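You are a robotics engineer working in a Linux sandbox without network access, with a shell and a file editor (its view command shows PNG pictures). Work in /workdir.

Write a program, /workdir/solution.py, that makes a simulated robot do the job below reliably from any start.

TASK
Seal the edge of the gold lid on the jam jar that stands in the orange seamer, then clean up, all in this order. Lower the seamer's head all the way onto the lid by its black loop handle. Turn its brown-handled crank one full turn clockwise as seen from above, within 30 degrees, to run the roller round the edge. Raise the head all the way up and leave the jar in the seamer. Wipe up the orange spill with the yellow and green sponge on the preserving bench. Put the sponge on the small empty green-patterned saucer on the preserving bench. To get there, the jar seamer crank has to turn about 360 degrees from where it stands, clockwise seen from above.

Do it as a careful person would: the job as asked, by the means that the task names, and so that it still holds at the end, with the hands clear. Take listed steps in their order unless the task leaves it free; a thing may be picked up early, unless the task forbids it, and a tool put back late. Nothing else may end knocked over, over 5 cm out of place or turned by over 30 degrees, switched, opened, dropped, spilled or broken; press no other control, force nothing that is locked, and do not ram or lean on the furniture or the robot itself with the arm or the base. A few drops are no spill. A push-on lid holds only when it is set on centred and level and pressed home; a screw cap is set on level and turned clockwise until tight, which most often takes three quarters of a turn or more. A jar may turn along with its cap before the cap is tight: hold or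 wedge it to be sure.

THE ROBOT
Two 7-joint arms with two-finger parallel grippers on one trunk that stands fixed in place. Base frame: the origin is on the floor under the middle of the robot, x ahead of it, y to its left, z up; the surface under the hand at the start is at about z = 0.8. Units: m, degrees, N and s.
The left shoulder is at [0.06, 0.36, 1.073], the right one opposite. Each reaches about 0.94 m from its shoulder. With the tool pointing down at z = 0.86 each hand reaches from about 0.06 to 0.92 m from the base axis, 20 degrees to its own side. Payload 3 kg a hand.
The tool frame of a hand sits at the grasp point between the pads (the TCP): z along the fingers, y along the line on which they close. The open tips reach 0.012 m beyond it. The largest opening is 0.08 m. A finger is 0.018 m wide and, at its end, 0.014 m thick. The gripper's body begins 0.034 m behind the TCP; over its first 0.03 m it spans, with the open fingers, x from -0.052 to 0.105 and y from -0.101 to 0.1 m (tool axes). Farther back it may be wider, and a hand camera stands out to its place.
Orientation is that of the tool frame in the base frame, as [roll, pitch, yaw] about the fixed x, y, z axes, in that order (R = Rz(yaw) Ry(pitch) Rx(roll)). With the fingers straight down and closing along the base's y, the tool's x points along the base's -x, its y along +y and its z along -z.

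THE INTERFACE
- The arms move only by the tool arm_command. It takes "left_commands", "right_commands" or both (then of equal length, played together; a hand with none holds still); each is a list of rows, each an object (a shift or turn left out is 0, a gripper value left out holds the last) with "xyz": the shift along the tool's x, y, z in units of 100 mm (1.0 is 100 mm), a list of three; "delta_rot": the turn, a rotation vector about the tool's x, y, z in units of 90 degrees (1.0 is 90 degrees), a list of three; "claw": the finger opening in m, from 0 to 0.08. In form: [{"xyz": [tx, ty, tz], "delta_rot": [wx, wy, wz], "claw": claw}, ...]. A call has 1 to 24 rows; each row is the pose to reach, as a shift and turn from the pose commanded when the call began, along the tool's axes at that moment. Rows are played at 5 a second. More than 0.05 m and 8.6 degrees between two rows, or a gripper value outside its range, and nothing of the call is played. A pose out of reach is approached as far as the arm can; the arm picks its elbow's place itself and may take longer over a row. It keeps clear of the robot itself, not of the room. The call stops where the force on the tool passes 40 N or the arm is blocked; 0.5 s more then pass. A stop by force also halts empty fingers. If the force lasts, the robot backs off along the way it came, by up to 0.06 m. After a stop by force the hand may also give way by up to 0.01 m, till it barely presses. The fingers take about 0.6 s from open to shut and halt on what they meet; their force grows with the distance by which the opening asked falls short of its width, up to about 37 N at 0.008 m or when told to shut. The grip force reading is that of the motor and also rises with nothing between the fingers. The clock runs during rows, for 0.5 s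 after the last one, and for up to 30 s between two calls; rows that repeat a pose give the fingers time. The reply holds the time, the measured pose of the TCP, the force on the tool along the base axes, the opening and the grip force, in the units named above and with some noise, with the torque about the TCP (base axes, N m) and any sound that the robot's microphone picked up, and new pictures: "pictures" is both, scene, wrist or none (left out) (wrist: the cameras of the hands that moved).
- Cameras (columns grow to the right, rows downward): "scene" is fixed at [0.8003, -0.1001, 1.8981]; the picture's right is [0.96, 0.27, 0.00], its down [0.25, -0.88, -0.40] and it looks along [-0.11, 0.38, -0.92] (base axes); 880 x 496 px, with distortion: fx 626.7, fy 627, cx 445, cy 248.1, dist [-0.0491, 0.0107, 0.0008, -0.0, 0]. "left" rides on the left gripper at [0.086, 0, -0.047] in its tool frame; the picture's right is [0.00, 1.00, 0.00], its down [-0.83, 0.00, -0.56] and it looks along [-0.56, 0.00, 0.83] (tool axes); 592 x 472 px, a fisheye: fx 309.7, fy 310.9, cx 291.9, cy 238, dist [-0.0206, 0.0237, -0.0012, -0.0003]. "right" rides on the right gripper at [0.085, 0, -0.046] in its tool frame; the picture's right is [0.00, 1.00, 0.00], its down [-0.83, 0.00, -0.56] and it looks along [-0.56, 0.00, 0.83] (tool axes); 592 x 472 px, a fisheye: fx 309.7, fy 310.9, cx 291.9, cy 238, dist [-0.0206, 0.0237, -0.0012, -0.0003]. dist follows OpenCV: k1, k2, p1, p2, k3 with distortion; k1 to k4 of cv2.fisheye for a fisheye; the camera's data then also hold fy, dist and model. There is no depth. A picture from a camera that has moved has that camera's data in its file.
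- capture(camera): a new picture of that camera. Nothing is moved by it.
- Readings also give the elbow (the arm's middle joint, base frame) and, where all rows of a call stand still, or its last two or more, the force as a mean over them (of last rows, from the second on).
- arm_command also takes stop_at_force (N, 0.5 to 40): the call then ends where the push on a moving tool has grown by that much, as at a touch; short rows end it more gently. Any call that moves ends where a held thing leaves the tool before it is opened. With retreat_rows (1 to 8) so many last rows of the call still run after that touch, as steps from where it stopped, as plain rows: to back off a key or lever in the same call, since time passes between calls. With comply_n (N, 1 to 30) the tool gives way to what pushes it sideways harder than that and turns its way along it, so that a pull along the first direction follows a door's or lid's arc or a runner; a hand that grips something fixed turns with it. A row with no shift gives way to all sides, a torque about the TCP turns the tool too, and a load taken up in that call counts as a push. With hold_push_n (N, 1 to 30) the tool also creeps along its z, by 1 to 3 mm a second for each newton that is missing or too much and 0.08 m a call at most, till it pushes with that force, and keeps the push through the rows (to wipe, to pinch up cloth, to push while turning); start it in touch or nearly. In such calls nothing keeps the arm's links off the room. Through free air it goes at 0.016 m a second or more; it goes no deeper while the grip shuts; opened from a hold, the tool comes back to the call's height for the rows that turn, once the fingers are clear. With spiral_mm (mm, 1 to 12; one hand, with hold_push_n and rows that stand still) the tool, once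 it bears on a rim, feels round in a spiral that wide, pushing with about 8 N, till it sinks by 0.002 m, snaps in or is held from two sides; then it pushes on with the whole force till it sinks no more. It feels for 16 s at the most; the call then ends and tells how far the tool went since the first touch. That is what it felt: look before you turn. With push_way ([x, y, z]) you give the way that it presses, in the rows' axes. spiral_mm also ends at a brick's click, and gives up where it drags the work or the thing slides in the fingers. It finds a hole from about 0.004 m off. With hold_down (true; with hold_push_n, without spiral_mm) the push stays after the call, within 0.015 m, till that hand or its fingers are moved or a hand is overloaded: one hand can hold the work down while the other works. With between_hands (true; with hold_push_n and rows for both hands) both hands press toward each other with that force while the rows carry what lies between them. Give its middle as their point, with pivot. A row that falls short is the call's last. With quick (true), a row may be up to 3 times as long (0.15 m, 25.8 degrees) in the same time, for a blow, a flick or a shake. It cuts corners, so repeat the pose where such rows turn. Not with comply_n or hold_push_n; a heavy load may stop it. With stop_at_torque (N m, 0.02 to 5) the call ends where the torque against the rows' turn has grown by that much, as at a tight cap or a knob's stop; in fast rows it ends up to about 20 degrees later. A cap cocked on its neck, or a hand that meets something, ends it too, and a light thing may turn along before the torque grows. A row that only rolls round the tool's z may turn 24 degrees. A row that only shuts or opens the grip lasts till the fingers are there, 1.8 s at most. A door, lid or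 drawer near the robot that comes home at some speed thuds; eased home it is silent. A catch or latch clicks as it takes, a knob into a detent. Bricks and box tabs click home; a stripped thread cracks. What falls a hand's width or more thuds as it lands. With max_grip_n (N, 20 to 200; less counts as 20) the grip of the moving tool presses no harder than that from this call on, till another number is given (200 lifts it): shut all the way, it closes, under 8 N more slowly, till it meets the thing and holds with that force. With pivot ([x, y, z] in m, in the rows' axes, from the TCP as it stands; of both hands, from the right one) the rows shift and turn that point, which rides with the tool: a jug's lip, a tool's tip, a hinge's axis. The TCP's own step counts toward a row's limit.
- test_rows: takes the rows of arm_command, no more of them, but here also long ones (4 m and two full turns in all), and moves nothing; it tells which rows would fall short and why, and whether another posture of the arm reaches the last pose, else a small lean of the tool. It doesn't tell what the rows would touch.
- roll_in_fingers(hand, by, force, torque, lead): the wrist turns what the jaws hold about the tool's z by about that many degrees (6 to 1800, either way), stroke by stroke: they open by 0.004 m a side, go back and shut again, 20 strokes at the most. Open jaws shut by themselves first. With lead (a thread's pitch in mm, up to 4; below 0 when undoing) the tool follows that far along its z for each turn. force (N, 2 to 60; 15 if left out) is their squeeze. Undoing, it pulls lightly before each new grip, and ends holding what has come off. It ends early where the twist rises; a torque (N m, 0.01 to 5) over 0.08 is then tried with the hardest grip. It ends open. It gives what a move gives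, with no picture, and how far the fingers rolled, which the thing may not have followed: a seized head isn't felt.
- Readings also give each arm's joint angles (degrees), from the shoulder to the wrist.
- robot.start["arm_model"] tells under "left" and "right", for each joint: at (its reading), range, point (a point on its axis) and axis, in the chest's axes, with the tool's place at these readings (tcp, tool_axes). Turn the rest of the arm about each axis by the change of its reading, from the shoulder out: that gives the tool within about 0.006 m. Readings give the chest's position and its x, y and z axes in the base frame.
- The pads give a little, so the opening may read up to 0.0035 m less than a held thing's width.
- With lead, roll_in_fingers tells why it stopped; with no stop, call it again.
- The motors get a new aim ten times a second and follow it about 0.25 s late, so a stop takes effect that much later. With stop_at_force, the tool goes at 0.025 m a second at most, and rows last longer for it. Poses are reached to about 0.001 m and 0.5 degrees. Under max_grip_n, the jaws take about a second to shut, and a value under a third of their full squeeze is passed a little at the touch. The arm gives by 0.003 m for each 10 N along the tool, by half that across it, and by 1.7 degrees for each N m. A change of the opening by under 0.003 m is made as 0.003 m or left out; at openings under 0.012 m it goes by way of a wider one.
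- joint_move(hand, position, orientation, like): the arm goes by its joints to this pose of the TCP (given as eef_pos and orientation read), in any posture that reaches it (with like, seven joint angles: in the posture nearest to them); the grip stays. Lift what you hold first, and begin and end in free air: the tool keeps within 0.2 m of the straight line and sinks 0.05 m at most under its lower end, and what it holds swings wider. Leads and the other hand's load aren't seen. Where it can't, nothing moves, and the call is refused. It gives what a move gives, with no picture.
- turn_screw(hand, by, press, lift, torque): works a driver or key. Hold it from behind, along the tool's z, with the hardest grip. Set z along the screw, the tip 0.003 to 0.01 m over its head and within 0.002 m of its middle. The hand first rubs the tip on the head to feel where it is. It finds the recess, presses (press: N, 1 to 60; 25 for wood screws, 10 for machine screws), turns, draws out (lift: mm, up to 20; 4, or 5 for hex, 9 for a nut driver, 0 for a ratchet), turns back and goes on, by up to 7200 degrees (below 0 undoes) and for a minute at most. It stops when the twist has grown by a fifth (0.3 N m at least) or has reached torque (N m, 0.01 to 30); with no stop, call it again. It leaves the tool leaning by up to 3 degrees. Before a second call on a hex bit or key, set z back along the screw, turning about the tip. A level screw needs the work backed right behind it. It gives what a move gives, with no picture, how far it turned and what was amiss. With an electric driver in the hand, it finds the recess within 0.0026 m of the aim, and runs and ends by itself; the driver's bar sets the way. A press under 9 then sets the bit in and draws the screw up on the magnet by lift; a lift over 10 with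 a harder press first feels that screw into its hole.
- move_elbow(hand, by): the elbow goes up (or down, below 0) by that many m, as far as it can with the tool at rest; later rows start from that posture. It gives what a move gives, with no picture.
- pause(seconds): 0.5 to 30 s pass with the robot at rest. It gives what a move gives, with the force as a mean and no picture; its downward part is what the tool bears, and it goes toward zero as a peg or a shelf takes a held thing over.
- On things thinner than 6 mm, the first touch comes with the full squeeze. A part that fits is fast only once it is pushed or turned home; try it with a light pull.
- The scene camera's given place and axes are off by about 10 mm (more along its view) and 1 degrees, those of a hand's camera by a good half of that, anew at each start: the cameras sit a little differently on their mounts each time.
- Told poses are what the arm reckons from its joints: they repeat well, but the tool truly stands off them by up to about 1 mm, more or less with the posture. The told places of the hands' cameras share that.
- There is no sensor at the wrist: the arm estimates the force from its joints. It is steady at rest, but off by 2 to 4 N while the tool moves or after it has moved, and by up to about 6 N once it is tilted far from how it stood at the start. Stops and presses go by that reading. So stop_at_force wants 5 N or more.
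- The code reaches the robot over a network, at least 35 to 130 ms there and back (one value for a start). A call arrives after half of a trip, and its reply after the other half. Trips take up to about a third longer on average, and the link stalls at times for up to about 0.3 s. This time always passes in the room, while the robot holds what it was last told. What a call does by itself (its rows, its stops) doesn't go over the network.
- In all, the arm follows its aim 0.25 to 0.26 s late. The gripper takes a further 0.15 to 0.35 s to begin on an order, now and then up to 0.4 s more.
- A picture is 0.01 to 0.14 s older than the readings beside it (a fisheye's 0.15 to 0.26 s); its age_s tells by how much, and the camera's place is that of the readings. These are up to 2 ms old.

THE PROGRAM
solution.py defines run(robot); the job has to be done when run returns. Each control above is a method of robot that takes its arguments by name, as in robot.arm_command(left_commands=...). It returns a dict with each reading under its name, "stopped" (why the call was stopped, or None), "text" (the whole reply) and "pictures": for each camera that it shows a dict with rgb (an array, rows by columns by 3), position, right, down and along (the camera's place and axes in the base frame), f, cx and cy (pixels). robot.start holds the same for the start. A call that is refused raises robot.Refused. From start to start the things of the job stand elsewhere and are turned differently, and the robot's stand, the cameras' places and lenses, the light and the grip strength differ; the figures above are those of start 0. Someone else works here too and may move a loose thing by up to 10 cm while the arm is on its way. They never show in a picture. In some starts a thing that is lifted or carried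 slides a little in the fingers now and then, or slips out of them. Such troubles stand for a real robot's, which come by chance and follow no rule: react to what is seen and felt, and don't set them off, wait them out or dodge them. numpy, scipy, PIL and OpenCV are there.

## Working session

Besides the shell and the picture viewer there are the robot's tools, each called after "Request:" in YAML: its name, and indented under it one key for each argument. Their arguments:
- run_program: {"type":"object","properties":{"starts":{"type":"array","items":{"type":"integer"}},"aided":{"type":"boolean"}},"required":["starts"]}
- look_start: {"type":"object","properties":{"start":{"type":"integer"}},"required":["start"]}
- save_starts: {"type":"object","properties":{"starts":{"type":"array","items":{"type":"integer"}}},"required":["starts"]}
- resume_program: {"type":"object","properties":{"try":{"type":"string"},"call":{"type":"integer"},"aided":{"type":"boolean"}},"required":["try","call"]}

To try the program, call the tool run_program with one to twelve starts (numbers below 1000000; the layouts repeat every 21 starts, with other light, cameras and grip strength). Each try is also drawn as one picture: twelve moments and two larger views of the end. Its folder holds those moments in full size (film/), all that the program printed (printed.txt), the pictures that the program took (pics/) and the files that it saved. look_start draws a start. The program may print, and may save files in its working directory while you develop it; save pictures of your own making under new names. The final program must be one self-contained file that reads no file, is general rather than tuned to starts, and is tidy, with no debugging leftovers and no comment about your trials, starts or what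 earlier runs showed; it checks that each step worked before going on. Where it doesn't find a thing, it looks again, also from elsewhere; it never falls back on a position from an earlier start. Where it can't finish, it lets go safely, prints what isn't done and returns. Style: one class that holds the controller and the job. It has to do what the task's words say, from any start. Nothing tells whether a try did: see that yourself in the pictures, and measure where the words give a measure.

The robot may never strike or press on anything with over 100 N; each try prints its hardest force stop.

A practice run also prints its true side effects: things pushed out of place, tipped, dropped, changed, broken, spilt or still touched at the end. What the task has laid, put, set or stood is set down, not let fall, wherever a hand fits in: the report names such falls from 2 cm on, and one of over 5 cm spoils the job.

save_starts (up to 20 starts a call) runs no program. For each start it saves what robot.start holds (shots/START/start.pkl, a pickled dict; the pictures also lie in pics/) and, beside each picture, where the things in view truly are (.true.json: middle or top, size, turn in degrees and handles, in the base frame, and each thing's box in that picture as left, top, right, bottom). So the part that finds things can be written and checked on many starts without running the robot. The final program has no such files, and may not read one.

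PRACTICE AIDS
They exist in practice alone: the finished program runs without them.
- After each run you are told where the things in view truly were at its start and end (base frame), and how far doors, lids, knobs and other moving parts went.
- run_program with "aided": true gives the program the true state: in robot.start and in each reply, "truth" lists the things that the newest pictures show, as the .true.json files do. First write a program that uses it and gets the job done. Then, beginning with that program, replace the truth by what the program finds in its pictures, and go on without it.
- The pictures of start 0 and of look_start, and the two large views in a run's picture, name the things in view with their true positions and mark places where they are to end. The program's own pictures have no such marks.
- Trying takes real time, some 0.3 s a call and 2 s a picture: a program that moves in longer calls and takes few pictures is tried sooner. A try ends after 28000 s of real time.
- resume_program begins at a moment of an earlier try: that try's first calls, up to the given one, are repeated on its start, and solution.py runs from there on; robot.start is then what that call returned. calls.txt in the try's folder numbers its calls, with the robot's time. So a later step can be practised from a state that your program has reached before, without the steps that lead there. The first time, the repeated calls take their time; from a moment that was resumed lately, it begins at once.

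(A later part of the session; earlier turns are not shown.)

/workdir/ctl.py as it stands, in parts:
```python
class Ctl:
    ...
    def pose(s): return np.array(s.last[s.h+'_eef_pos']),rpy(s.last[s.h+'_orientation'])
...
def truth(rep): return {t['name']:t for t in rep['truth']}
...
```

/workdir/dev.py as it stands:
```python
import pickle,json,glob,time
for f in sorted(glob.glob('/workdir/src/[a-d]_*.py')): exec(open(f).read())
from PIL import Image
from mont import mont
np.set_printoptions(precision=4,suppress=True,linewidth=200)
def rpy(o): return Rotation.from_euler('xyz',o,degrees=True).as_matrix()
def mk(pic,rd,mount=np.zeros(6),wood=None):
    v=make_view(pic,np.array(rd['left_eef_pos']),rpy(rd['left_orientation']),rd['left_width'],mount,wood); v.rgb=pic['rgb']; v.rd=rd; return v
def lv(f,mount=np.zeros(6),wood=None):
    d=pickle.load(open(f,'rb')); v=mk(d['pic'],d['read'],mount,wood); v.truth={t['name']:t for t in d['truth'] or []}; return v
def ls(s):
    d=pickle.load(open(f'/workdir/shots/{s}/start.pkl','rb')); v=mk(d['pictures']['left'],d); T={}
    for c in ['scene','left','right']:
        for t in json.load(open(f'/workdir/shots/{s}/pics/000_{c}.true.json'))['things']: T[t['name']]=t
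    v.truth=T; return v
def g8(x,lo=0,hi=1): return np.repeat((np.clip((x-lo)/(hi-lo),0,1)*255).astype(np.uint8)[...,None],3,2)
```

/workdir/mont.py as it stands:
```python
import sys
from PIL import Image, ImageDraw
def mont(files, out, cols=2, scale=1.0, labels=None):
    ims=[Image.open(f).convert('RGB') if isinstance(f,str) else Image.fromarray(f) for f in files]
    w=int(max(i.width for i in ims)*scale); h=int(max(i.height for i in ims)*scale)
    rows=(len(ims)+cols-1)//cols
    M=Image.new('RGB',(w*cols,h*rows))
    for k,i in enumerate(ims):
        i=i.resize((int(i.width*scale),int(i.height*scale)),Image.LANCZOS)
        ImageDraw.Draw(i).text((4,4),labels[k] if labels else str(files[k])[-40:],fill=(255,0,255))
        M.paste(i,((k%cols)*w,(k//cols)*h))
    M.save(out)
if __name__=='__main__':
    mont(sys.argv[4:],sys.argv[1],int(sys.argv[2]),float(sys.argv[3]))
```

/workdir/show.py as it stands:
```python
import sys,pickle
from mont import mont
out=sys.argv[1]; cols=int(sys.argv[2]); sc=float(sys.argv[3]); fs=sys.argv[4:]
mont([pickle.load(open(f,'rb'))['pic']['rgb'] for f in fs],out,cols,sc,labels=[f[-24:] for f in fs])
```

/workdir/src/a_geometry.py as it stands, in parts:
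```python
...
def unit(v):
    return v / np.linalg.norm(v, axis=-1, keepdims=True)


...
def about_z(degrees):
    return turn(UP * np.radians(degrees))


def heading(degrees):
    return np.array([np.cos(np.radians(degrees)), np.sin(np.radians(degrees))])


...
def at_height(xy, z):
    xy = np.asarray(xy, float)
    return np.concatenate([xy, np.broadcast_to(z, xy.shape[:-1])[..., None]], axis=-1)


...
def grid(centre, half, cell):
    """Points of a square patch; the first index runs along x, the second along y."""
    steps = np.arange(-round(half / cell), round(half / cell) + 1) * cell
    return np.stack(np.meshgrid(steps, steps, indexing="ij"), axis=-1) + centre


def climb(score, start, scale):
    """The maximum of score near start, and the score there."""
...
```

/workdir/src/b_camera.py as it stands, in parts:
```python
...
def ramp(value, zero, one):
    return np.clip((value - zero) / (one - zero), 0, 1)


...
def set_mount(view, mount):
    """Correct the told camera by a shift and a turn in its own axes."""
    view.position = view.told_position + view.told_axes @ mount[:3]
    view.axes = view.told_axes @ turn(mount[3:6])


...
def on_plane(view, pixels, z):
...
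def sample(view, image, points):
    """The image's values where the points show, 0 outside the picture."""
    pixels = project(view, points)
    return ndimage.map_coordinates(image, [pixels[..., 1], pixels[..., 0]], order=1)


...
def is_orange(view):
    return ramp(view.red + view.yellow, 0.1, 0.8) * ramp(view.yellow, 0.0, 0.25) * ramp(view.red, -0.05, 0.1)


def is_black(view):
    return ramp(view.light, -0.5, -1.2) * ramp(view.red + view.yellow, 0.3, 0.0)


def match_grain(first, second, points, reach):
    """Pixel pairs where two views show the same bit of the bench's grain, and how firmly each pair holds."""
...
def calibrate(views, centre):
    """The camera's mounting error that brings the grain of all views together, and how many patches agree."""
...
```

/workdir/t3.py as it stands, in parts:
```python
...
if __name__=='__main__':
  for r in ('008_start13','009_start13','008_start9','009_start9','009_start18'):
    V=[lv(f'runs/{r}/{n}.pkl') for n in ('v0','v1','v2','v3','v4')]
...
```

Request:
run_program:
  starts: [18,13,5]
  aided: true

```text
start 18: the program ran to its end; ended at 36 s after 25 calls; force stops 0; side effects: spare sponge was laid on the spill, not wiped over it; picture: runs/011_start18/film.png
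truly, at the start (base frame, m): jar seamer head middle [0.94, 0.297, 1.027], slid to 0.04 (shut 0.0, open 0.106); jar seamer crank middle [0.847, 0.283, 1.099], turned to 0.0 degrees (shut 0.0, open 360.0); sponge middle [0.742, 0.393, 0.816]; saucer middle [0.576, 0.112, 0.809], turned -90.0 degrees
truly, at the end (base frame, m): jar seamer head middle [0.94, 0.297, 1.027], slid to 0.04 (shut 0.0, open 0.106); jar seamer crank middle [0.847, 0.283, 1.099], turned to 0.0 degrees (shut 0.0, open 360.0); sponge middle [0.742, 0.393, 0.816]; saucer middle [0.576, 0.112, 0.809], turned -90.0 degrees; canning lid middle [0.91, 0.29, 0.93], turned 0.0 degrees; tomato press crank middle [0.91, 0.584, 0.963], turned to -0.0 degrees (shut 0.0, open 360.0); open apricot jam jar middle [0.91, 0.29, 0.873], turned 0.0 degrees; open apricot jam jar middle [0.63, 0.44, 0.853], turned -90.0 degrees; enamel jug middle [0.893, 0.73, 0.863], turned 150.0 degrees; fruit dryer dial middle [0.721, -0.35, 1.078], turned to 0.0 degrees (shut 0.0, open 180.0); tomato middle [0.64, 0.677, 0.827], turned 0.0 degrees; cucumbers jar middle [1.015, 0.375, 1.502], turned -70.0 degrees
truly, parts that move: jar seamer head slides from 0 (shut) to 106 (open) mm: 40 at the start, 40 to 40 on the way, 40 at the end; jar seamer crank turns from 0 (shut) to 360 (open) degrees: 0 at the start, 0 to 0 on the way, 0 at the end; fruit dryer dial turns from 0 (shut) to 180 (open) degrees: 0 at the start, 0 to 0 on the way, 0 at the end; tomato press crank turns from 0 (shut) to 360 (open) degrees: -0 at the start, -0 to -0 on the way, -0 at the end
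go t 2.8 p [0.3997, -0.3304, 1.3005] err [-0.3 -0.4  0.5] F [1.6, 0.8, -0.3] T [0.0, 0.32, 0.06] w 0.08 g 0.1 q [26, -37, -13, 118, -8, 98, 14] [0.04, 0.0]  ["right joints allow a turn about the tool's z of: [220.0, -320.0]"]
SETTLE va [[-0.2, 0.2, 0.4], [-0.2, 0.2, 0.4]] [-0.2  0.2  0.4] cam [ 86.2  -1.2 -47.1] 0.257 
SETTLE v1 [[0.1, -0.2, -0.2], [0.1, -0.2, -0.2]] [ 0.1 -0.2 -0.2] cam [ 84.6  -0.8 -47.1] 0.251 ['position', 'right', 'down', 'along', 'f', 'cx', 'cy', 'fy', 'dist', 'model', 'age_s']
SETTLE v2 [[0.0, 0.2, -0.1], [0.0, 0.2, 0.0]] [0.  0.2 0. ] cam [ 84.8   1.  -47.4] 0.239 
SETTLE v3 [[-0.1, -0.1, -0.3], [-0.1, -0.1, -0.3]] [-0.1 -0.1 -0.3] cam [ 85.4   1.1 -47.4] 0.229 
SETTLE v5 [[-0.1, -0.2, 0.1], [-0.1, -0.2, 0.1]] [-0.1 -0.2  0.1] cam [ 84.4  -0.5 -47.5] 0.237 
SETTLE v4 [[0.1, 0.1, 0.5], [0.1, 0.1, 0.5]] [0.1 0.1 0.5] cam [ 84.5  -0.4 -47.3] 0.235

start 13: the program ran to its end; ended at 35 s after 25 calls; force stops 0; side effects: spare sponge was laid on the spill, not wiped over it; picture: runs/011_start13/film.png
truly, at the start (base frame, m): jar seamer head middle [0.89, 0.247, 1.027], slid to 0.04 (shut 0.0, open 0.106); jar seamer crank middle [0.797, 0.233, 1.099], turned to 0.0 degrees (shut 0.0, open 360.0); sponge middle [0.606, 0.288, 0.816]; saucer middle [0.571, 0.024, 0.809], turned -175.0 degrees; fruit dryer dial middle [0.671, -0.4, 1.078], turned to 0.0 degrees (shut 0.0, open 180.0)
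truly, at the end (base frame, m): jar seamer head middle [0.89, 0.247, 1.027], slid to 0.04 (shut 0.0, open 0.106); jar seamer crank middle [0.797, 0.233, 1.099], turned to 0.0 degrees (shut 0.0, open 360.0); sponge middle [0.606, 0.288, 0.816]; saucer middle [0.571, 0.024, 0.809], turned -175.0 degrees; canning lid middle [0.86, 0.24, 0.93], turned 0.0 degrees; tomato press crank middle [0.86, 0.534, 0.963], turned to -0.0 degrees (shut 0.0, open 360.0); open apricot jam jar middle [0.86, 0.24, 0.873], turned 0.0 degrees; open apricot jam jar middle [0.58, 0.39, 0.853], turned -90.0 degrees; fruit dryer dial middle [0.671, -0.4, 1.078], turned to 0.0 degrees (shut 0.0, open 180.0); enamel jug middle [0.843, 0.68, 0.863], turned 150.0 degrees; tomato middle [0.59, 0.627, 0.827], turned 0.0 degrees; cucumbers jar middle [0.965, 0.325, 1.502], turned -70.0 degrees
truly, parts that move: jar seamer head slides from 0 (shut) to 106 (open) mm: 40 at the start, 40 to 40 on the way, 40 at the end; jar seamer crank turns from 0 (shut) to 360 (open) degrees: 0 at the start, 0 to 0 on the way, 0 at the end; fruit dryer dial turns from 0 (shut) to 180 (open) degrees: 0 at the start, 0 to 0 on the way, 0 at the end; tomato press crank turns from 0 (shut) to 360 (open) degrees: -0 at the start, -0 to -0 on the way, -0 at the end
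go t 2.8 p [0.3994, -0.3296, 1.3001] err [-0.6  0.4  0.1] F [-1.0, 1.2, -0.6] T [-0.06, -0.24, -0.06] w 0.08 g 0.0 q [20, -37, -10, 119, -6, 98, 12] [0.04, 0.0]  ["right joints allow a turn about the tool's z of: [220.0, -320.0]"]
SETTLE va [[-0.2, 0.2, 0.4], [-0.2, 0.2, 0.4]] [-0.2  0.2  0.4] cam [ 85.3  -1.1 -47. ] 0.222 
SETTLE v1 [[0.0, -0.3, 0.0], [0.0, -0.3, 0.0]] [ 0.  -0.3  0. ] cam [ 84.5   0.2 -47.2] 0.216 ['position', 'right', 'down', 'along', 'f', 'cx', 'cy', 'fy', 'dist', 'model', 'age_s']
SETTLE v2 [[-0.1, 0.0, 0.0], [-0.1, 0.0, 0.0]] [-0.1  0.   0. ] cam [ 85.9   1.2 -47.2] 0.219 
SETTLE v3 [[-0.2, -0.4, -0.1], [-0.2, -0.4, 0.0]] [-0.2 -0.4  0. ] cam [ 85.9   1.1 -47.1] 0.244 
SETTLE v5 [[-0.1, -0.3, 0.1], [0.0, -0.3, 0.1]] [ 0.  -0.3  0.1] cam [ 84.5   0.3 -47. ] 0.239 
SETTLE v4 [[0.0, 0.4, 0.1], [0.0, 0.4, 0.1]] [0.  0.4 0.1] cam [ 84.8   0.  -46.8] 0.237

start 5: the program ran to its end; ended at 36 s after 25 calls; force stops 0; side effects: spare sponge was laid on the spill, not wiped over it; picture: runs/011_start5/film.png
truly, at the start (base frame, m): jar seamer head middle [0.89, 0.297, 1.027], slid to 0.04 (shut 0.0, open 0.106); jar seamer crank middle [0.797, 0.283, 1.099], turned to 0.0 degrees (shut 0.0, open 360.0); sponge middle [0.5, 0.323, 0.816]; saucer middle [0.6, 0.06, 0.809], turned 0.0 degrees; fruit dryer dial middle [0.671, -0.35, 1.078], turned to 0.0 degrees (shut 0.0, open 180.0)
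truly, at the end (base frame, m): jar seamer head middle [0.89, 0.297, 1.027], slid to 0.04 (shut 0.0, open 0.106); jar seamer crank middle [0.797, 0.283, 1.099], turned to 0.0 degrees (shut 0.0, open 360.0); sponge middle [0.5, 0.323, 0.816]; saucer middle [0.6, 0.06, 0.809], turned 0.0 degrees; canning lid middle [0.86, 0.29, 0.93], turned 0.0 degrees; tomato press crank middle [0.86, 0.584, 0.963], turned to -0.0 degrees (shut 0.0, open 360.0); open apricot jam jar middle [0.86, 0.29, 0.873], turned 0.0 degrees; open apricot jam jar middle [0.58, 0.44, 0.853], turned -90.0 degrees; fruit dryer dial middle [0.671, -0.35, 1.078], turned to 0.0 degrees (shut 0.0, open 180.0); enamel jug middle [0.843, 0.73, 0.863], turned 150.0 degrees; tomato middle [0.59, 0.677, 0.827], turned 0.0 degrees
truly, parts that move: jar seamer head slides from 0 (shut) to 106 (open) mm: 40 at the start, 40 to 40 on the way, 40 at the end; jar seamer crank turns from 0 (shut) to 360 (open) degrees: 0 at the start, 0 to 0 on the way, 0 at the end; fruit dryer dial turns from 0 (shut) to 180 (open) degrees: 0 at the start, 0 to 0 on the way, 0 at the end; tomato press crank turns from 0 (shut) to 360 (open) degrees: -0 at the start, -0 to -0 on the way, -0 at the end
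go t 2.8 p [0.3997, -0.3302, 1.2999] err [-0.3 -0.2 -0.1] F [0.4, 2.0, 0.8] T [-0.25, 0.08, 0.0] w 0.0799 g 0.0 q [23, -37, -11, 119, -7, 98, 13] [0.04, 0.0]  ["right joints allow a turn about the tool's z of: [220.0, -320.0]"]
SETTLE va [[-0.2, 0.1, 0.1], [-0.2, 0.1, 0.0]] [-0.2  0.1  0. ] cam [ 84.6  -1.1 -47.1] 0.197 
SETTLE v1 [[0.0, -0.2, 0.0], [0.0, -0.2, 0.0]] [ 0.  -0.2  0. ] cam [ 84.6   0.3 -47. ] 0.225 ['position', 'right', 'down', 'along', 'f', 'cx', 'cy', 'fy', 'dist', 'model', 'age_s']
SETTLE v2 [[0.1, 0.1, 0.0], [0.1, 0.0, 0.0]] [0.1 0.  0. ] cam [ 85.9   1.3 -47.3] 0.201 
SETTLE v3 [[0.1, 0.3, -0.1], [0.1, 0.3, -0.1]] [ 0.1  0.3 -0.1] cam [ 85.8   1.3 -46.9] 0.223 
SETTLE v5 [[0.0, -0.2, 0.0], [0.0, -0.2, 0.0]] [ 0.  -0.2  0. ] cam [ 84.8   0.5 -46.9] 0.21 
SETTLE v4 [[0.0, 0.7, 0.6], [0.0, 0.7, 0.6]] [0.  0.7 0.6] cam [ 85.    0.  -46.2] 0.204
```

```bash
cd /workdir && cat > t4.py <<'E'
from t3 import *
for r in ('011_start18','011_start13','011_start5'):
  for mode in (0,1):
    V=[lv(f'runs/{r}/{n}.pkl') for n in ('v0','va','v1','v2','v3','v5','v4')]
    if mode:
        R=rpy(V[0].rd['left_orientation']); t=R.T@(V[0].told_position-V[0].rd['left_eef_pos']); Q=R.T@V[0].told_axes
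        for v in V: R=rpy(v.rd['left_orientation']); v.told_position=R@t+v.rd['left_eef_pos']; v.told_axes=R@Q; set_mount(v,np.zeros(6))
    P=np.array(V[0].truth['jar seamer crank']['pivot'][:2]); pts=grid(P+[-.15,.03],.42,.0015)
    for sub in (V[:5],V[1:]):
        for v in V: set_mount(v,np.zeros(6))
        m,n=calibrate(sub,P+[-.15,.03])
        M=[(a,b,*match_grain(a,b,pts,5)) for a,b in combinations(sub,2)]
        e=np.concatenate([np.einsum("nij,nj->ni",f,on_plane(a,ia,.8)-on_plane(b,ib,.8))*1000 for a,b,ia,ib,f in M])
        print(r,mode,(m[:3]*1000).round(1),np.degrees(m[3:]).round(2),n,np.median(np.abs(e),0))
E
python t4.py; python show.py v/a.png 3 .8 runs/011_start5/{va,v1,v2,v3,v5,v4}.pkl
```

```text
011_start18 0 [ 2.8  0.4 12.3] [-0.09  0.3  -0.43] 2330 [0.0995 0.1572]
011_start18 0 [ 3.4  0.4 12.8] [-0.07  0.24 -0.32] 1901 [0.0973 0.1332]
011_start18 1 [ 4.4  0.1 13.5] [-0.12  0.26 -0.48] 2202 [0.1399 0.3229]
011_start18 1 [ 4.   1.1 13.1] [ 0.04  0.26 -0.33] 1868 [0.1034 0.2423]
011_start13 0 [ 5.1  3.9 -8. ] [-0.13  0.12 -0.66] 2454 [0.1104 0.1614]
011_start13 0 [ 5.9  3.8 -7.4] [-0.12  0.02 -0.45] 2182 [0.0951 0.1689]
011_start13 1 [ 5.8  3.4 -8.6] [-0.08  0.17 -0.83] 2434 [0.1408 0.1869]
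011_start13 1 [ 6.3  3.8 -8.3] [-0.02  0.1  -0.67] 2171 [0.078  0.1847]
011_start5 0 [ 3.8 -1.3  5. ] [-0.71 -0.02  0.32] 1740 [0.1557 0.2106]
011_start5 0 [ 3.7 -1.2  5. ] [-0.68 -0.04  0.46] 1508 [0.1001 0.2232]
011_start5 1 [ 3.9 -1.3  3.8] [-0.65 -0.08  0.22] 1782 [0.0969 0.1937]
011_start5 1 [ 4.2 -1.2  4.1] [-0.62 -0.15  0.39] 1496 [0.0647 0.2167]
```

View /workdir/v/a.png

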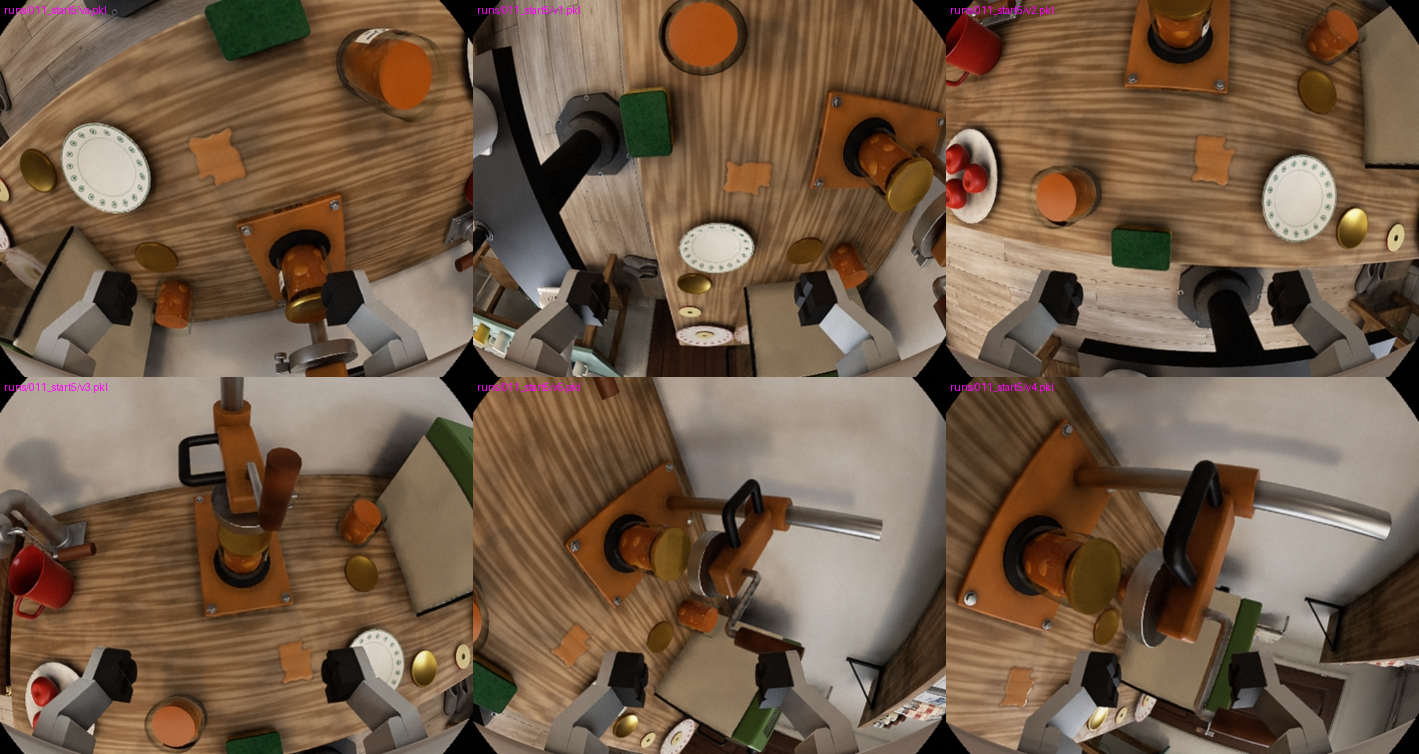

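```bash
cd /workdir && cat > src/c_seamer.py <<'E'

# ---------------------------------------------------------------- finding the seamer

def in_seamer(seamer, points):
    """Base-frame place of points given in the seamer's frame; seamer is x, y and yaw."""
    return np.asarray(points, float) @ about_z(seamer[2]).T + [seamer[0], seamer[1], BENCH]


def spot_seamer(view):
    """Rough pose of the orange plate with its black jar ring, or None."""
    cell = 0.004
    points = grid(np.array([0.75, 0.2]), 0.6, cell)
    plane = at_height(points, BENCH + PLATE_TOP)
    orange, black = (sample(view, image * view.clear, plane) for image in (is_orange(view), is_black(view)))
    best = (0.0, None)
    for yaw in range(-45, 46, 5):
        x, y = np.moveaxis(grid(0, 0.16, cell) @ about_z(yaw)[:2, :2], 2, 0)
        outside = np.maximum(PLATE[0] - x, np.abs(y) - PLATE[3])
        radius = np.hypot(x, y)
        front = x < 0.06
        parts = (front & (outside < 0) & (radius > 0.065), front & (outside > 0) & (outside < 0.025),
                 (x < 0.01) & (radius > 0.046) & (radius < 0.058))
        plate, around, ring = (cv2.filter2D(image, -1, (part / part.sum()).astype(np.float32))
                               for image, part in zip((orange, orange, black), parts))
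        score = (plate - around) * ramp(ring, 0.0, 0.4)
        if score.max() > best[0]:
            best = (score.max(), np.r_[points.reshape(-1, 2)[score.argmax()], yaw])
    return best[1] if best[0] > 0.4 else None


def fit_plate(views, seamer):
    """The seamer's pose that lays the plate's outline on the orange edges, and the contrast along it."""
    back, front, left = np.linspace(PLATE[0], PLATE[1], 40)[2:-2], np.linspace(PLATE[2], PLATE[3], 26)[2:-2], PLATE[3]
    edge = np.vstack([np.c_[np.full_like(front, PLATE[0]), front], np.c_[np.full_like(front, PLATE[1]), front],
                      np.c_[back, np.full_like(back, left)], np.c_[back, np.full_like(back, -left)]])
    normal = np.repeat([[-1, 0, 0], [1, 0, 0], [0, 1, 0], [0, -1, 0]], [len(front)] * 2 + [len(back)] * 2, axis=0)
    images = [is_orange(view) * view.clear for view in views]

    def contrast(pose, band):
        total = []
        for view, image in zip(views, images):
            outward, points = normal @ about_z(pose[2]).T, in_seamer(pose, at_height(edge, 0.0))
            points[:, 2] += PLATE_TOP * (np.sum(outward * (view.position - points), axis=1) < 0)
            inner, outer = sample(view, image, np.stack([points - band * outward, points + band * outward]))
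            total.append(np.maximum(inner - outer, 0).mean())
        return np.mean(total)

    for band in (0.012, 0.005, 0.002):
        seamer, score = climb(lambda pose: np.mean([contrast(pose, band * k) for k in (0.5, 1)]),
                              seamer, [band, band, band * 300])
    return seamer, score


def rod_contrast(view, image, points, direction, radius):
    """How much more of the image's colour lies just within the outline of a rod than just beside it."""
    across = unit(np.cross(direction, points - view.position))
    offsets = radius * np.array([-0.7, 0, 0.7, -1.3, 1.3])
    values = sample(view, image, points + offsets[:, None, None] * across)
    return np.mean(values[:3].mean(axis=0) - values[3:].mean(axis=0))


def fit_head(views, seamer):
    """Height of the black loop over the bench, and how clearly it shows."""
    corners = np.array(LOOP)
    flat = np.vstack([np.linspace(a, b, 10)[1:-1] for a, b in zip(corners, corners[1:])])
    direction = at_height(np.repeat(np.diff(corners, axis=0), 8, axis=0), 0.0) @ about_z(seamer[2]).T
    images = [is_black(view) * view.clear for view in views]
    heights = np.arange(HEAD_LOW - 0.02, HEAD_HIGH + 0.02, 0.001)
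    scores = [np.mean([rod_contrast(view, image, in_seamer(seamer, at_height(flat, height)), direction, LOOP_RADIUS)
                       for view, image in zip(views, images)]) for height in heights]
    scores = ndimage.gaussian_filter1d(scores, 1.5)
    return heights[scores.argmax()], scores.max()


def is_brown(view):
    return ramp(view.red, 0.0, 0.25) * ramp(view.red - view.yellow, -0.15, 0.05) * ramp(view.light, -0.2, -0.5)


def knob_place(angle):
    """Where the knob stands in the seamer's frame; the angle runs clockwise from the side facing the robot."""
    return CRANK_RADIUS * heading(180 - angle)


def fit_knob(views, seamer, head):
    """The crank's angle, and how clearly its knob shows."""
    heights = head + np.linspace(*KNOB_SPAN, 14)[1:-1]
    images = [is_brown(view) * view.clear for view in views]
    angles = np.arange(-180.0, 180.0)
    scores = [np.mean([rod_contrast(view, image, in_seamer(seamer, at_height(np.tile(knob_place(angle), (12, 1)), heights)),
                                    UP, KNOB_RADIUS) for view, image in zip(views, images)]) for angle in angles]
    scores = ndimage.gaussian_filter1d(scores, 1.0, mode="wrap")
    return angles[scores.argmax()], scores.max()

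E
cat > t5.py <<'E'
from t3 import *
for s in range(21):
    v=ls(s); P=np.array(v.truth['jar seamer crank']['pivot'][:2]); t=time.time(); a=spot_seamer(v)
    if a is None: print(s,None); continue
    b,sc=fit_plate([v],a); print(s,((a[:2]-P)*1000).round(),a[2],((b[:2]-P)*1000).round(),b[2].round(1),round(sc,2),round(time.time()-t,1))
E
python t5.py
cat > t6.py <<'E'
from t3 import *
import dev
for r in ('011_start18','011_start13','011_start5'):
    V=[lv(f'runs/{r}/{n}.pkl') for n in ('v0','va','v1','v2','v3','v5','v4')]
    P=np.array(V[0].truth['jar seamer crank']['pivot'][:2]); a=spot_seamer(V[0])
    m,n=calibrate(V[:6],P+[-.15,.03]); set_mount(V[6],m)
    for back in (.18,.185,.19):
        dev.PLATE=(-.1,back,-.08,.08); b,sc=fit_plate(V[:6],a); print(r,back,((b[:2]-P)*1000).round(1),b[2].round(2),round(sc,3))
    for h in (.078,.079,.081,.082):
        dev.PLATE=(-.1,.185,-h,h); b,sc=fit_plate(V[:6],a); print(r,h,((b[:2]-P)*1000).round(1),b[2].round(2),round(sc,3))
    print([np.round(fit_head([v],b),3) for v in V[4:]],[np.round(fit_knob([v],b,.237),2) for v in V[4:6]])
mont([x for v in V[4:7] for x in (v.rgb,g8(is_orange(v)*v.clear),g8(is_black(v)*v.clear),g8(is_brown(v)*v.clear))],'v/a.png',4,.7,['']*12)
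E
python t6.py
```

```text
0 [  2. -12.] 0.0 [-2. -6.] 0.4 0.26 0.3
1 [-2.  2.] 0.0 [-4.  5.] -0.2 0.2 0.3
2 [ 8. -6.] 0.0 [ 5. -1.] 0.1 0.23 0.3
3 [-4. -2.] 0.0 [4. 3.] -0.4 0.19 0.3
4 [6. 0.] 0.0 [5. 1.] -0.5 0.24 0.3
5 [-2.  2.] 0.0 [-4.  2.] 0.1 0.24 0.3
6 [-8.  6.] 0.0 [-1.  6.] -0.3 0.19 0.3
7 [ 8. -2.] 0.0 [ 2. -6.] 0.2 0.18 0.3
8 [ -4. -14.] 0.0 [ -8. -16.] 0.7 0.23 0.3
9 [  2. -10.] 0.0 [ -2. -14.] 1.0 0.21 0.3
10 [ 8. -2.] 0.0 [ 4. -5.] 1.0 0.2 0.3
11 [6. 0.] 0.0 [-3.  2.] -0.2 0.19 0.3
12 [ 8. -2.] 0.0 [ 3. -0.] 0.9 0.21 0.3
13 [ 2. -8.] 0.0 [-5. -8.] 0.1 0.26 0.3
14 [2. 4.] 0.0 [-2.  5.] -0.0 0.3 0.4
15 [10. -4.] 0.0 [7. 1.] -0.2 0.22 0.3
16 [ 0. 10.] 0.0 [-3. 10.] 0.3 0.25 0.3
17 [-4.  2.] 0.0 [-6.  1.] 0.1 0.28 0.3
18 [  4. -10.] 0.0 [ 3. -3.] -0.8 0.2 0.3
19 [ 0. -2.] 0.0 [-2. -8.] 1.0 0.18 0.3
20 [14.  8.] 0.0 [ 9. 11.] 0.5 0.21 0.3
011_start18 0.18 [1.5 3. ] -0.06 0.222
011_start18 0.185 [1.5 3. ] -0.09 0.218
011_start18 0.19 [1.5 3. ] -0.06 0.217
011_start18 0.078 [1.6 5.1] -0.03 0.218
011_start18 0.079 [1.6 4. ] -0.1 0.218
011_start18 0.081 [1.6 1.8] -0.06 0.225
011_start18 0.082 [1.6 0.1] 0.14 0.252
[array([0.234, 0.677]), array([0.237, 0.526]), array([0.237, 0.343])] [array([-2.  ,  0.89]), array([4.  , 0.11])]
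011_start13 0.18 [2.7 2.3] -0.14 0.222
011_start13 0.185 [2.7 2.2] -0.15 0.217
011_start13 0.19 [2.8 2.2] -0.19 0.216
011_start13 0.078 [2.7 4.3] -0.11 0.216
011_start13 0.079 [2.7 3.3] -0.16 0.216
011_start13 0.081 [2.7 0.8] -0.14 0.224
011_start13 0.082 [ 2.8 -1. ] 0.1 0.254
[array([0.234, 0.62 ]), array([0.237, 0.525]), array([0.237, 0.386])] [array([-2.  ,  0.88]), array([-3.  ,  0.17])]
011_start5 0.18 [2.3 3.7] -0.03 0.222
011_start5 0.185 [2.4 3.7] -0.13 0.22
011_start5 0.19 [2.4 3.7] -0.11 0.217
011_start5 0.078 [2.4 5.7] -0.18 0.22
011_start5 0.079 [2.4 4.8] -0.18 0.219
011_start5 0.081 [2.4 2.5] -0.08 0.226
011_start5 0.082 [2.3 0.8] 0.02 0.249
[array([0.234, 0.548]), array([0.237, 0.536]), array([0.238, 0.348])] [array([-3.  ,  0.89]), array([4.  , 0.08])]
```

View /workdir/v/a.png

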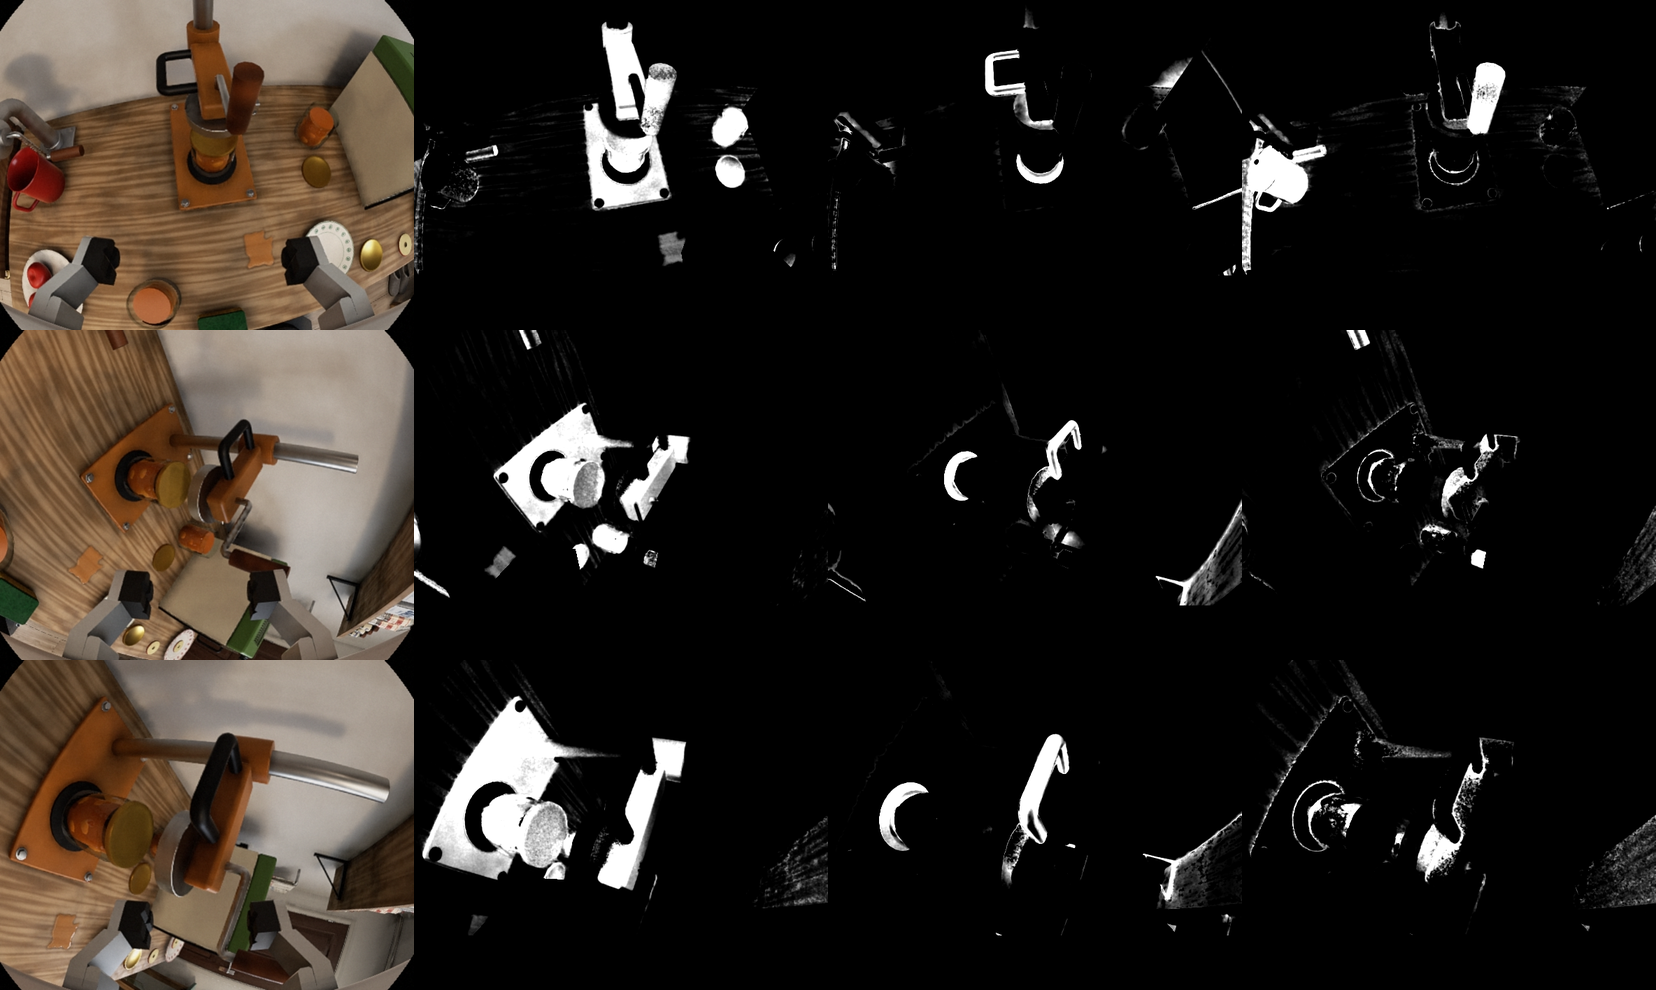

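```bash
cd /workdir && cat > t7.py <<'E'
from t3 import *
import dev
D=[]
for r,N in [(r,('v0','va','v1','v2','v3','v5','v4')) for r in ('011_start18','011_start13','011_start5')]+[('009_start9',('v0','s1','v1','v2','v3','v4','v4'))]:
    V=[lv(f'runs/{r}/{n}.pkl') for n in N]
    P=np.array(V[0].truth['jar seamer crank']['pivot'][:2])
    m,n=calibrate(V[:6],P+[-.15,.03]); set_mount(V[6],m); D.append((V,P))
# edge profiles
off=np.arange(-.012,.03,.0005)
for name,pts,n in [('front',np.c_[np.full(20,-.1),np.linspace(-.06,.06,20)],[-1,0,0]),('left',np.c_[np.linspace(-.07,.12,20),np.full(20,.08)],[0,1,0]),('right',np.c_[np.linspace(-.07,.12,20),np.full(20,-.08)],[0,-1,0]),('back',np.c_[np.full(20,.16),np.linspace(.03,.055,20)],[1,0,0])]:
    n=np.array(n); 
    for V,P in D:
        out=[]
        for v in V:
            X=at_height(pts+P,.8); vis=((v.position-X)@n).mean()>0; X[:,2]+=0 if vis else .012
            pr=sample(v,is_orange(v)*v.clear,X+off[:,None,None]*n); e=[]
            for c in pr.T:
                if c[0]>.7 and c[-1]<.3: e.append(off[np.argmax(c<.5)])
            out.append('%5.1f%s'%(np.median(e)*1000,'v' if vis else 'h') if len(e)>5 else '   -  ')
        print(name,*out)
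I=[[(v,is_black(v)*v.clear) for v in V[4:]] for V,P in D]
def loop(x):
    c=np.array([(x[0],.035),(x[0],x[2]),(x[1],x[2]),(x[1],.035)]); flat=np.vstack([np.linspace(a,b,10)[1:-1] for a,b in zip(c,c[1:])]); d=at_height(np.repeat(np.diff(c,axis=0),8,axis=0),0.)
    return np.mean([rod_contrast(v,im,at_height(flat+P,x[3]),d,x[4]) for (V,P),ii in zip(D,I) for v,im in ii])
print(climb(loop,[.02,.1,.075,1.037,.007],[.002]*5))
for V,P in D:
    v=V[4]; im=is_brown(v)*v.clear
    print('knob',climb(lambda x:rod_contrast(v,im,at_height(np.tile(P+[-.085,x[0]],(12,1)),np.linspace(1.105,1.153,12)),UP,x[1]),[0,.012],[.002,.002]))
E
python t7.py
```

```text
front  -2.2v  -1.7v  -1.7v  -1.0v  -2.0v  -6.0v    -  
front  -3.2v  -3.5v  -3.0v  -2.5v  -2.5v  -3.0v  -4.0h
front  -4.0v  -3.0v  -9.5v  -2.5v  -5.5v  -7.0v  -4.5h
front  -1.5v  -2.0v  -2.0v  -1.0v  -3.5v  -4.0h  -4.0h
left   4.0v   3.5h   3.0v   3.3h   3.5h   2.5v   2.5v
left   2.5v   3.0h   3.0v   2.5h   2.5h   1.5v   2.0v
left   4.0v   5.0h   4.5v   4.0h   4.0h   3.5v   3.3v
left   5.0v   3.5v   6.0v   6.0h   5.3h   4.5v   4.5v
right   3.5h   4.0h   4.0h   6.0h   5.0h   4.0h   4.5h
right   5.0h   5.0h   5.0h   6.5h   6.0h   6.0h   5.5h
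right   2.0h   3.5h   2.8h   5.5h   5.0h   4.3h   4.5h
right   3.0h   3.5h   2.5h   3.3h   4.0h   2.5h   2.5h
back  15.8h    -    18.0h    -    17.5h  16.0h  18.0h
back  16.5h    -    19.0h    -    18.8h  18.0h  20.0h
back  16.5h    -    18.5h    -    18.5h  18.5h  19.5h
back  16.5h  18.0h  17.3h    -      -    19.5h  19.5h
(array([0.0207, 0.0999, 0.0725, 1.0362, 0.0074]), np.float64(0.633838951587677))
knob (array([-0.0014,  0.012 ]), np.float64(0.9461483955383301))
knob (array([-0.0022,  0.0114]), np.float64(0.9583690762519836))
knob (array([-0.0021,  0.0124]), np.float64(0.9766367077827454))
knob (array([-0.0012,  0.0114]), np.float64(0.9608353972434998))
```

```bash
cd /workdir && sed -i 's/^PLATE = .*/PLATE = (-0.098, 0.178, -0.084, 0.084)/; s/^LOOP = .*/LOOP = [(0.02, 0.035), (0.02, 0.074), (0.10, 0.074), (0.10, 0.035)]/; s/^LOOP_RADIUS = .*/LOOP_RADIUS = 0.0075/' src/a_geometry.py && cat > t8.py <<'E'
from t3 import *
for r,N in [(r,('v0','va','v1','v2','v3','v5','v4')) for r in ('011_start18','011_start13','011_start5')]+[('009_start9',('v0','s1','v1','v2','v3','v4','v4'))]:
  for mode in (0,1):
    V=[lv(f'runs/{r}/{n}.pkl') for n in N]
    if mode:
        R=rpy(V[0].rd['left_orientation']); t=R.T@(V[0].told_position-V[0].rd['left_eef_pos']); Q=R.T@V[0].told_axes
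        for v in V: R=rpy(v.rd['left_orientation']); v.told_position=R@t+v.rd['left_eef_pos']; v.told_axes=R@Q; set_mount(v,np.zeros(6))
    P=np.array(V[0].truth['jar seamer crank']['pivot'][:2]); a=spot_seamer(V[0])
    m,n=calibrate(V[:5],P+[-.15,.03]); set_mount(V[6],m); set_mount(V[5],m)
    b,sc=fit_plate(V[:5],a); print(r,mode,((b[:2]-P)*1000).round(1),b[2].round(2),round(sc,3),[np.round(fit_head([v],b),3) for v in V[4:]],fit_knob([V[4]],b,.237))
E
python t8.py; grep -m3 -A1 '^grip' runs/006_start2/printed.txt | cut -c1-150;  grep '^grip' runs/006_start2/printed.txt | sed -n '3p;15p' | cut -c1-150
```

```text
011_start18 0 [-0.2 -0.5] 0.09 0.318 [array([0.236, 0.744]), array([0.237, 0.577]), array([0.236, 0.453])] (np.float64(-1.0), np.float32(0.8749269))
011_start18 1 [-0.1  0.2] 0.06 0.309 [array([0.235, 0.709]), array([0.237, 0.581]), array([0.238, 0.46 ])] (np.float64(-1.0), np.float32(0.87539506))
011_start13 0 [ 1.  -1.1] 0.01 0.32 [array([0.236, 0.682]), array([0.238, 0.573]), array([0.237, 0.524])] (np.float64(-1.0), np.float32(0.87831354))
011_start13 1 [0.2 1. ] 0.15 0.318 [array([0.236, 0.68 ]), array([0.238, 0.577]), array([0.237, 0.54 ])] (np.float64(-1.0), np.float32(0.8741966))
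011_start5 0 [0.6 0.2] 0.03 0.311 [array([0.235, 0.664]), array([0.238, 0.617]), array([0.237, 0.458])] (np.float64(-2.0), np.float32(0.88972807))
011_start5 1 [0.3 1.2] 0.1 0.316 [array([0.237, 0.731]), array([0.237, 0.618]), array([0.237, 0.461])] (np.float64(-1.0), np.float32(0.89569896))
009_start9 0 [-0.7  0.7] 0.12 0.295 [array([0.236, 0.68 ]), array([0.238, 0.476]), array([0.238, 0.476])] (np.float64(-1.0), np.float32(0.8879525))
009_start9 1 [-0.1  0.8] 0.14 0.3 [array([0.237, 0.7  ]), array([0.237, 0.47 ]), array([0.237, 0.47 ])] (np.float64(-1.0), np.float32(0.8776901))
grip t 20.9 p [0.9348, 0.3606, 1.0372] err [-0.2 -0.4  0.2] F [-2.0, -3.7, 0.1] T [0.19, -0.48, 0.17] w 0.0197 g 31.1 q [11, 51, -24, 66, 98, 44, -189
go t 24.7 p [0.9345, 0.3603, 0.9741] err [-0.5 -0.7 17.1] F [-1.2, -4.0, 2.3] T [0.32, -0.46, 0.11] w 0.0194 g 30.1 q [10, 56, -23, 65, 104, 43, -196]
grip t 26.4 p [0.9348, 0.3603, 0.9731] err [ 0.3  0.  -1. ] F [-1.1, -2.1, -0.8] T [0.02, -0.07, 0.37] w 0.0452 g 0.0 q [10, 56, -23, 65, 103, 43, -19
go t 27.8 p [0.8613, 0.4121, 1.0168] err [ 1.  -0.2  0.4] F [-1.3, -2.3, -1.1] T [-0.02, -0.21, 0.38] w 0.0452 g 0.1 q [10, 38, -24, 88, 102, 48, -202
--
grip t 40.2 p [0.8289, 0.2904, 1.0726] err [3.9 0.4 2.6] F [-0.4, -3.6, 0.4] T [0.21, -0.11, 0.2] w 0.0218 g 24.5 q [42, 32, -39, 104, 20, 0, -175] [0
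crank30 t 42.3 p [0.8378, 0.3265, 1.0738] err [ 1.4 -6.   3.8] F [-5.4, -13.0, 1.0] T [0.58, -0.41, 0.41] w 0.0221 g 24.9 q [-39, 36, 47, 102, -8, 3, 
grip t 40.2 p [0.8289, 0.2904, 1.0726] err [3.9 0.4 2.6] F [-0.4, -3.6, 0.4] T [0.21, -0.11, 0.2] w 0.0218 g 24.5 q [42, 32, -39, 104, 20, 0, -175] [0
grip t 91.5 p [0.9982, 0.2959, 1.069] err [ 3.2  5.9 -1. ] F [-5.7, 1.1, 0.8] T [0.44, -0.1, 0.47] w 0.0218 g 24.3 q [3, 72, 3, 29, -36, 21, -142] [0.
```

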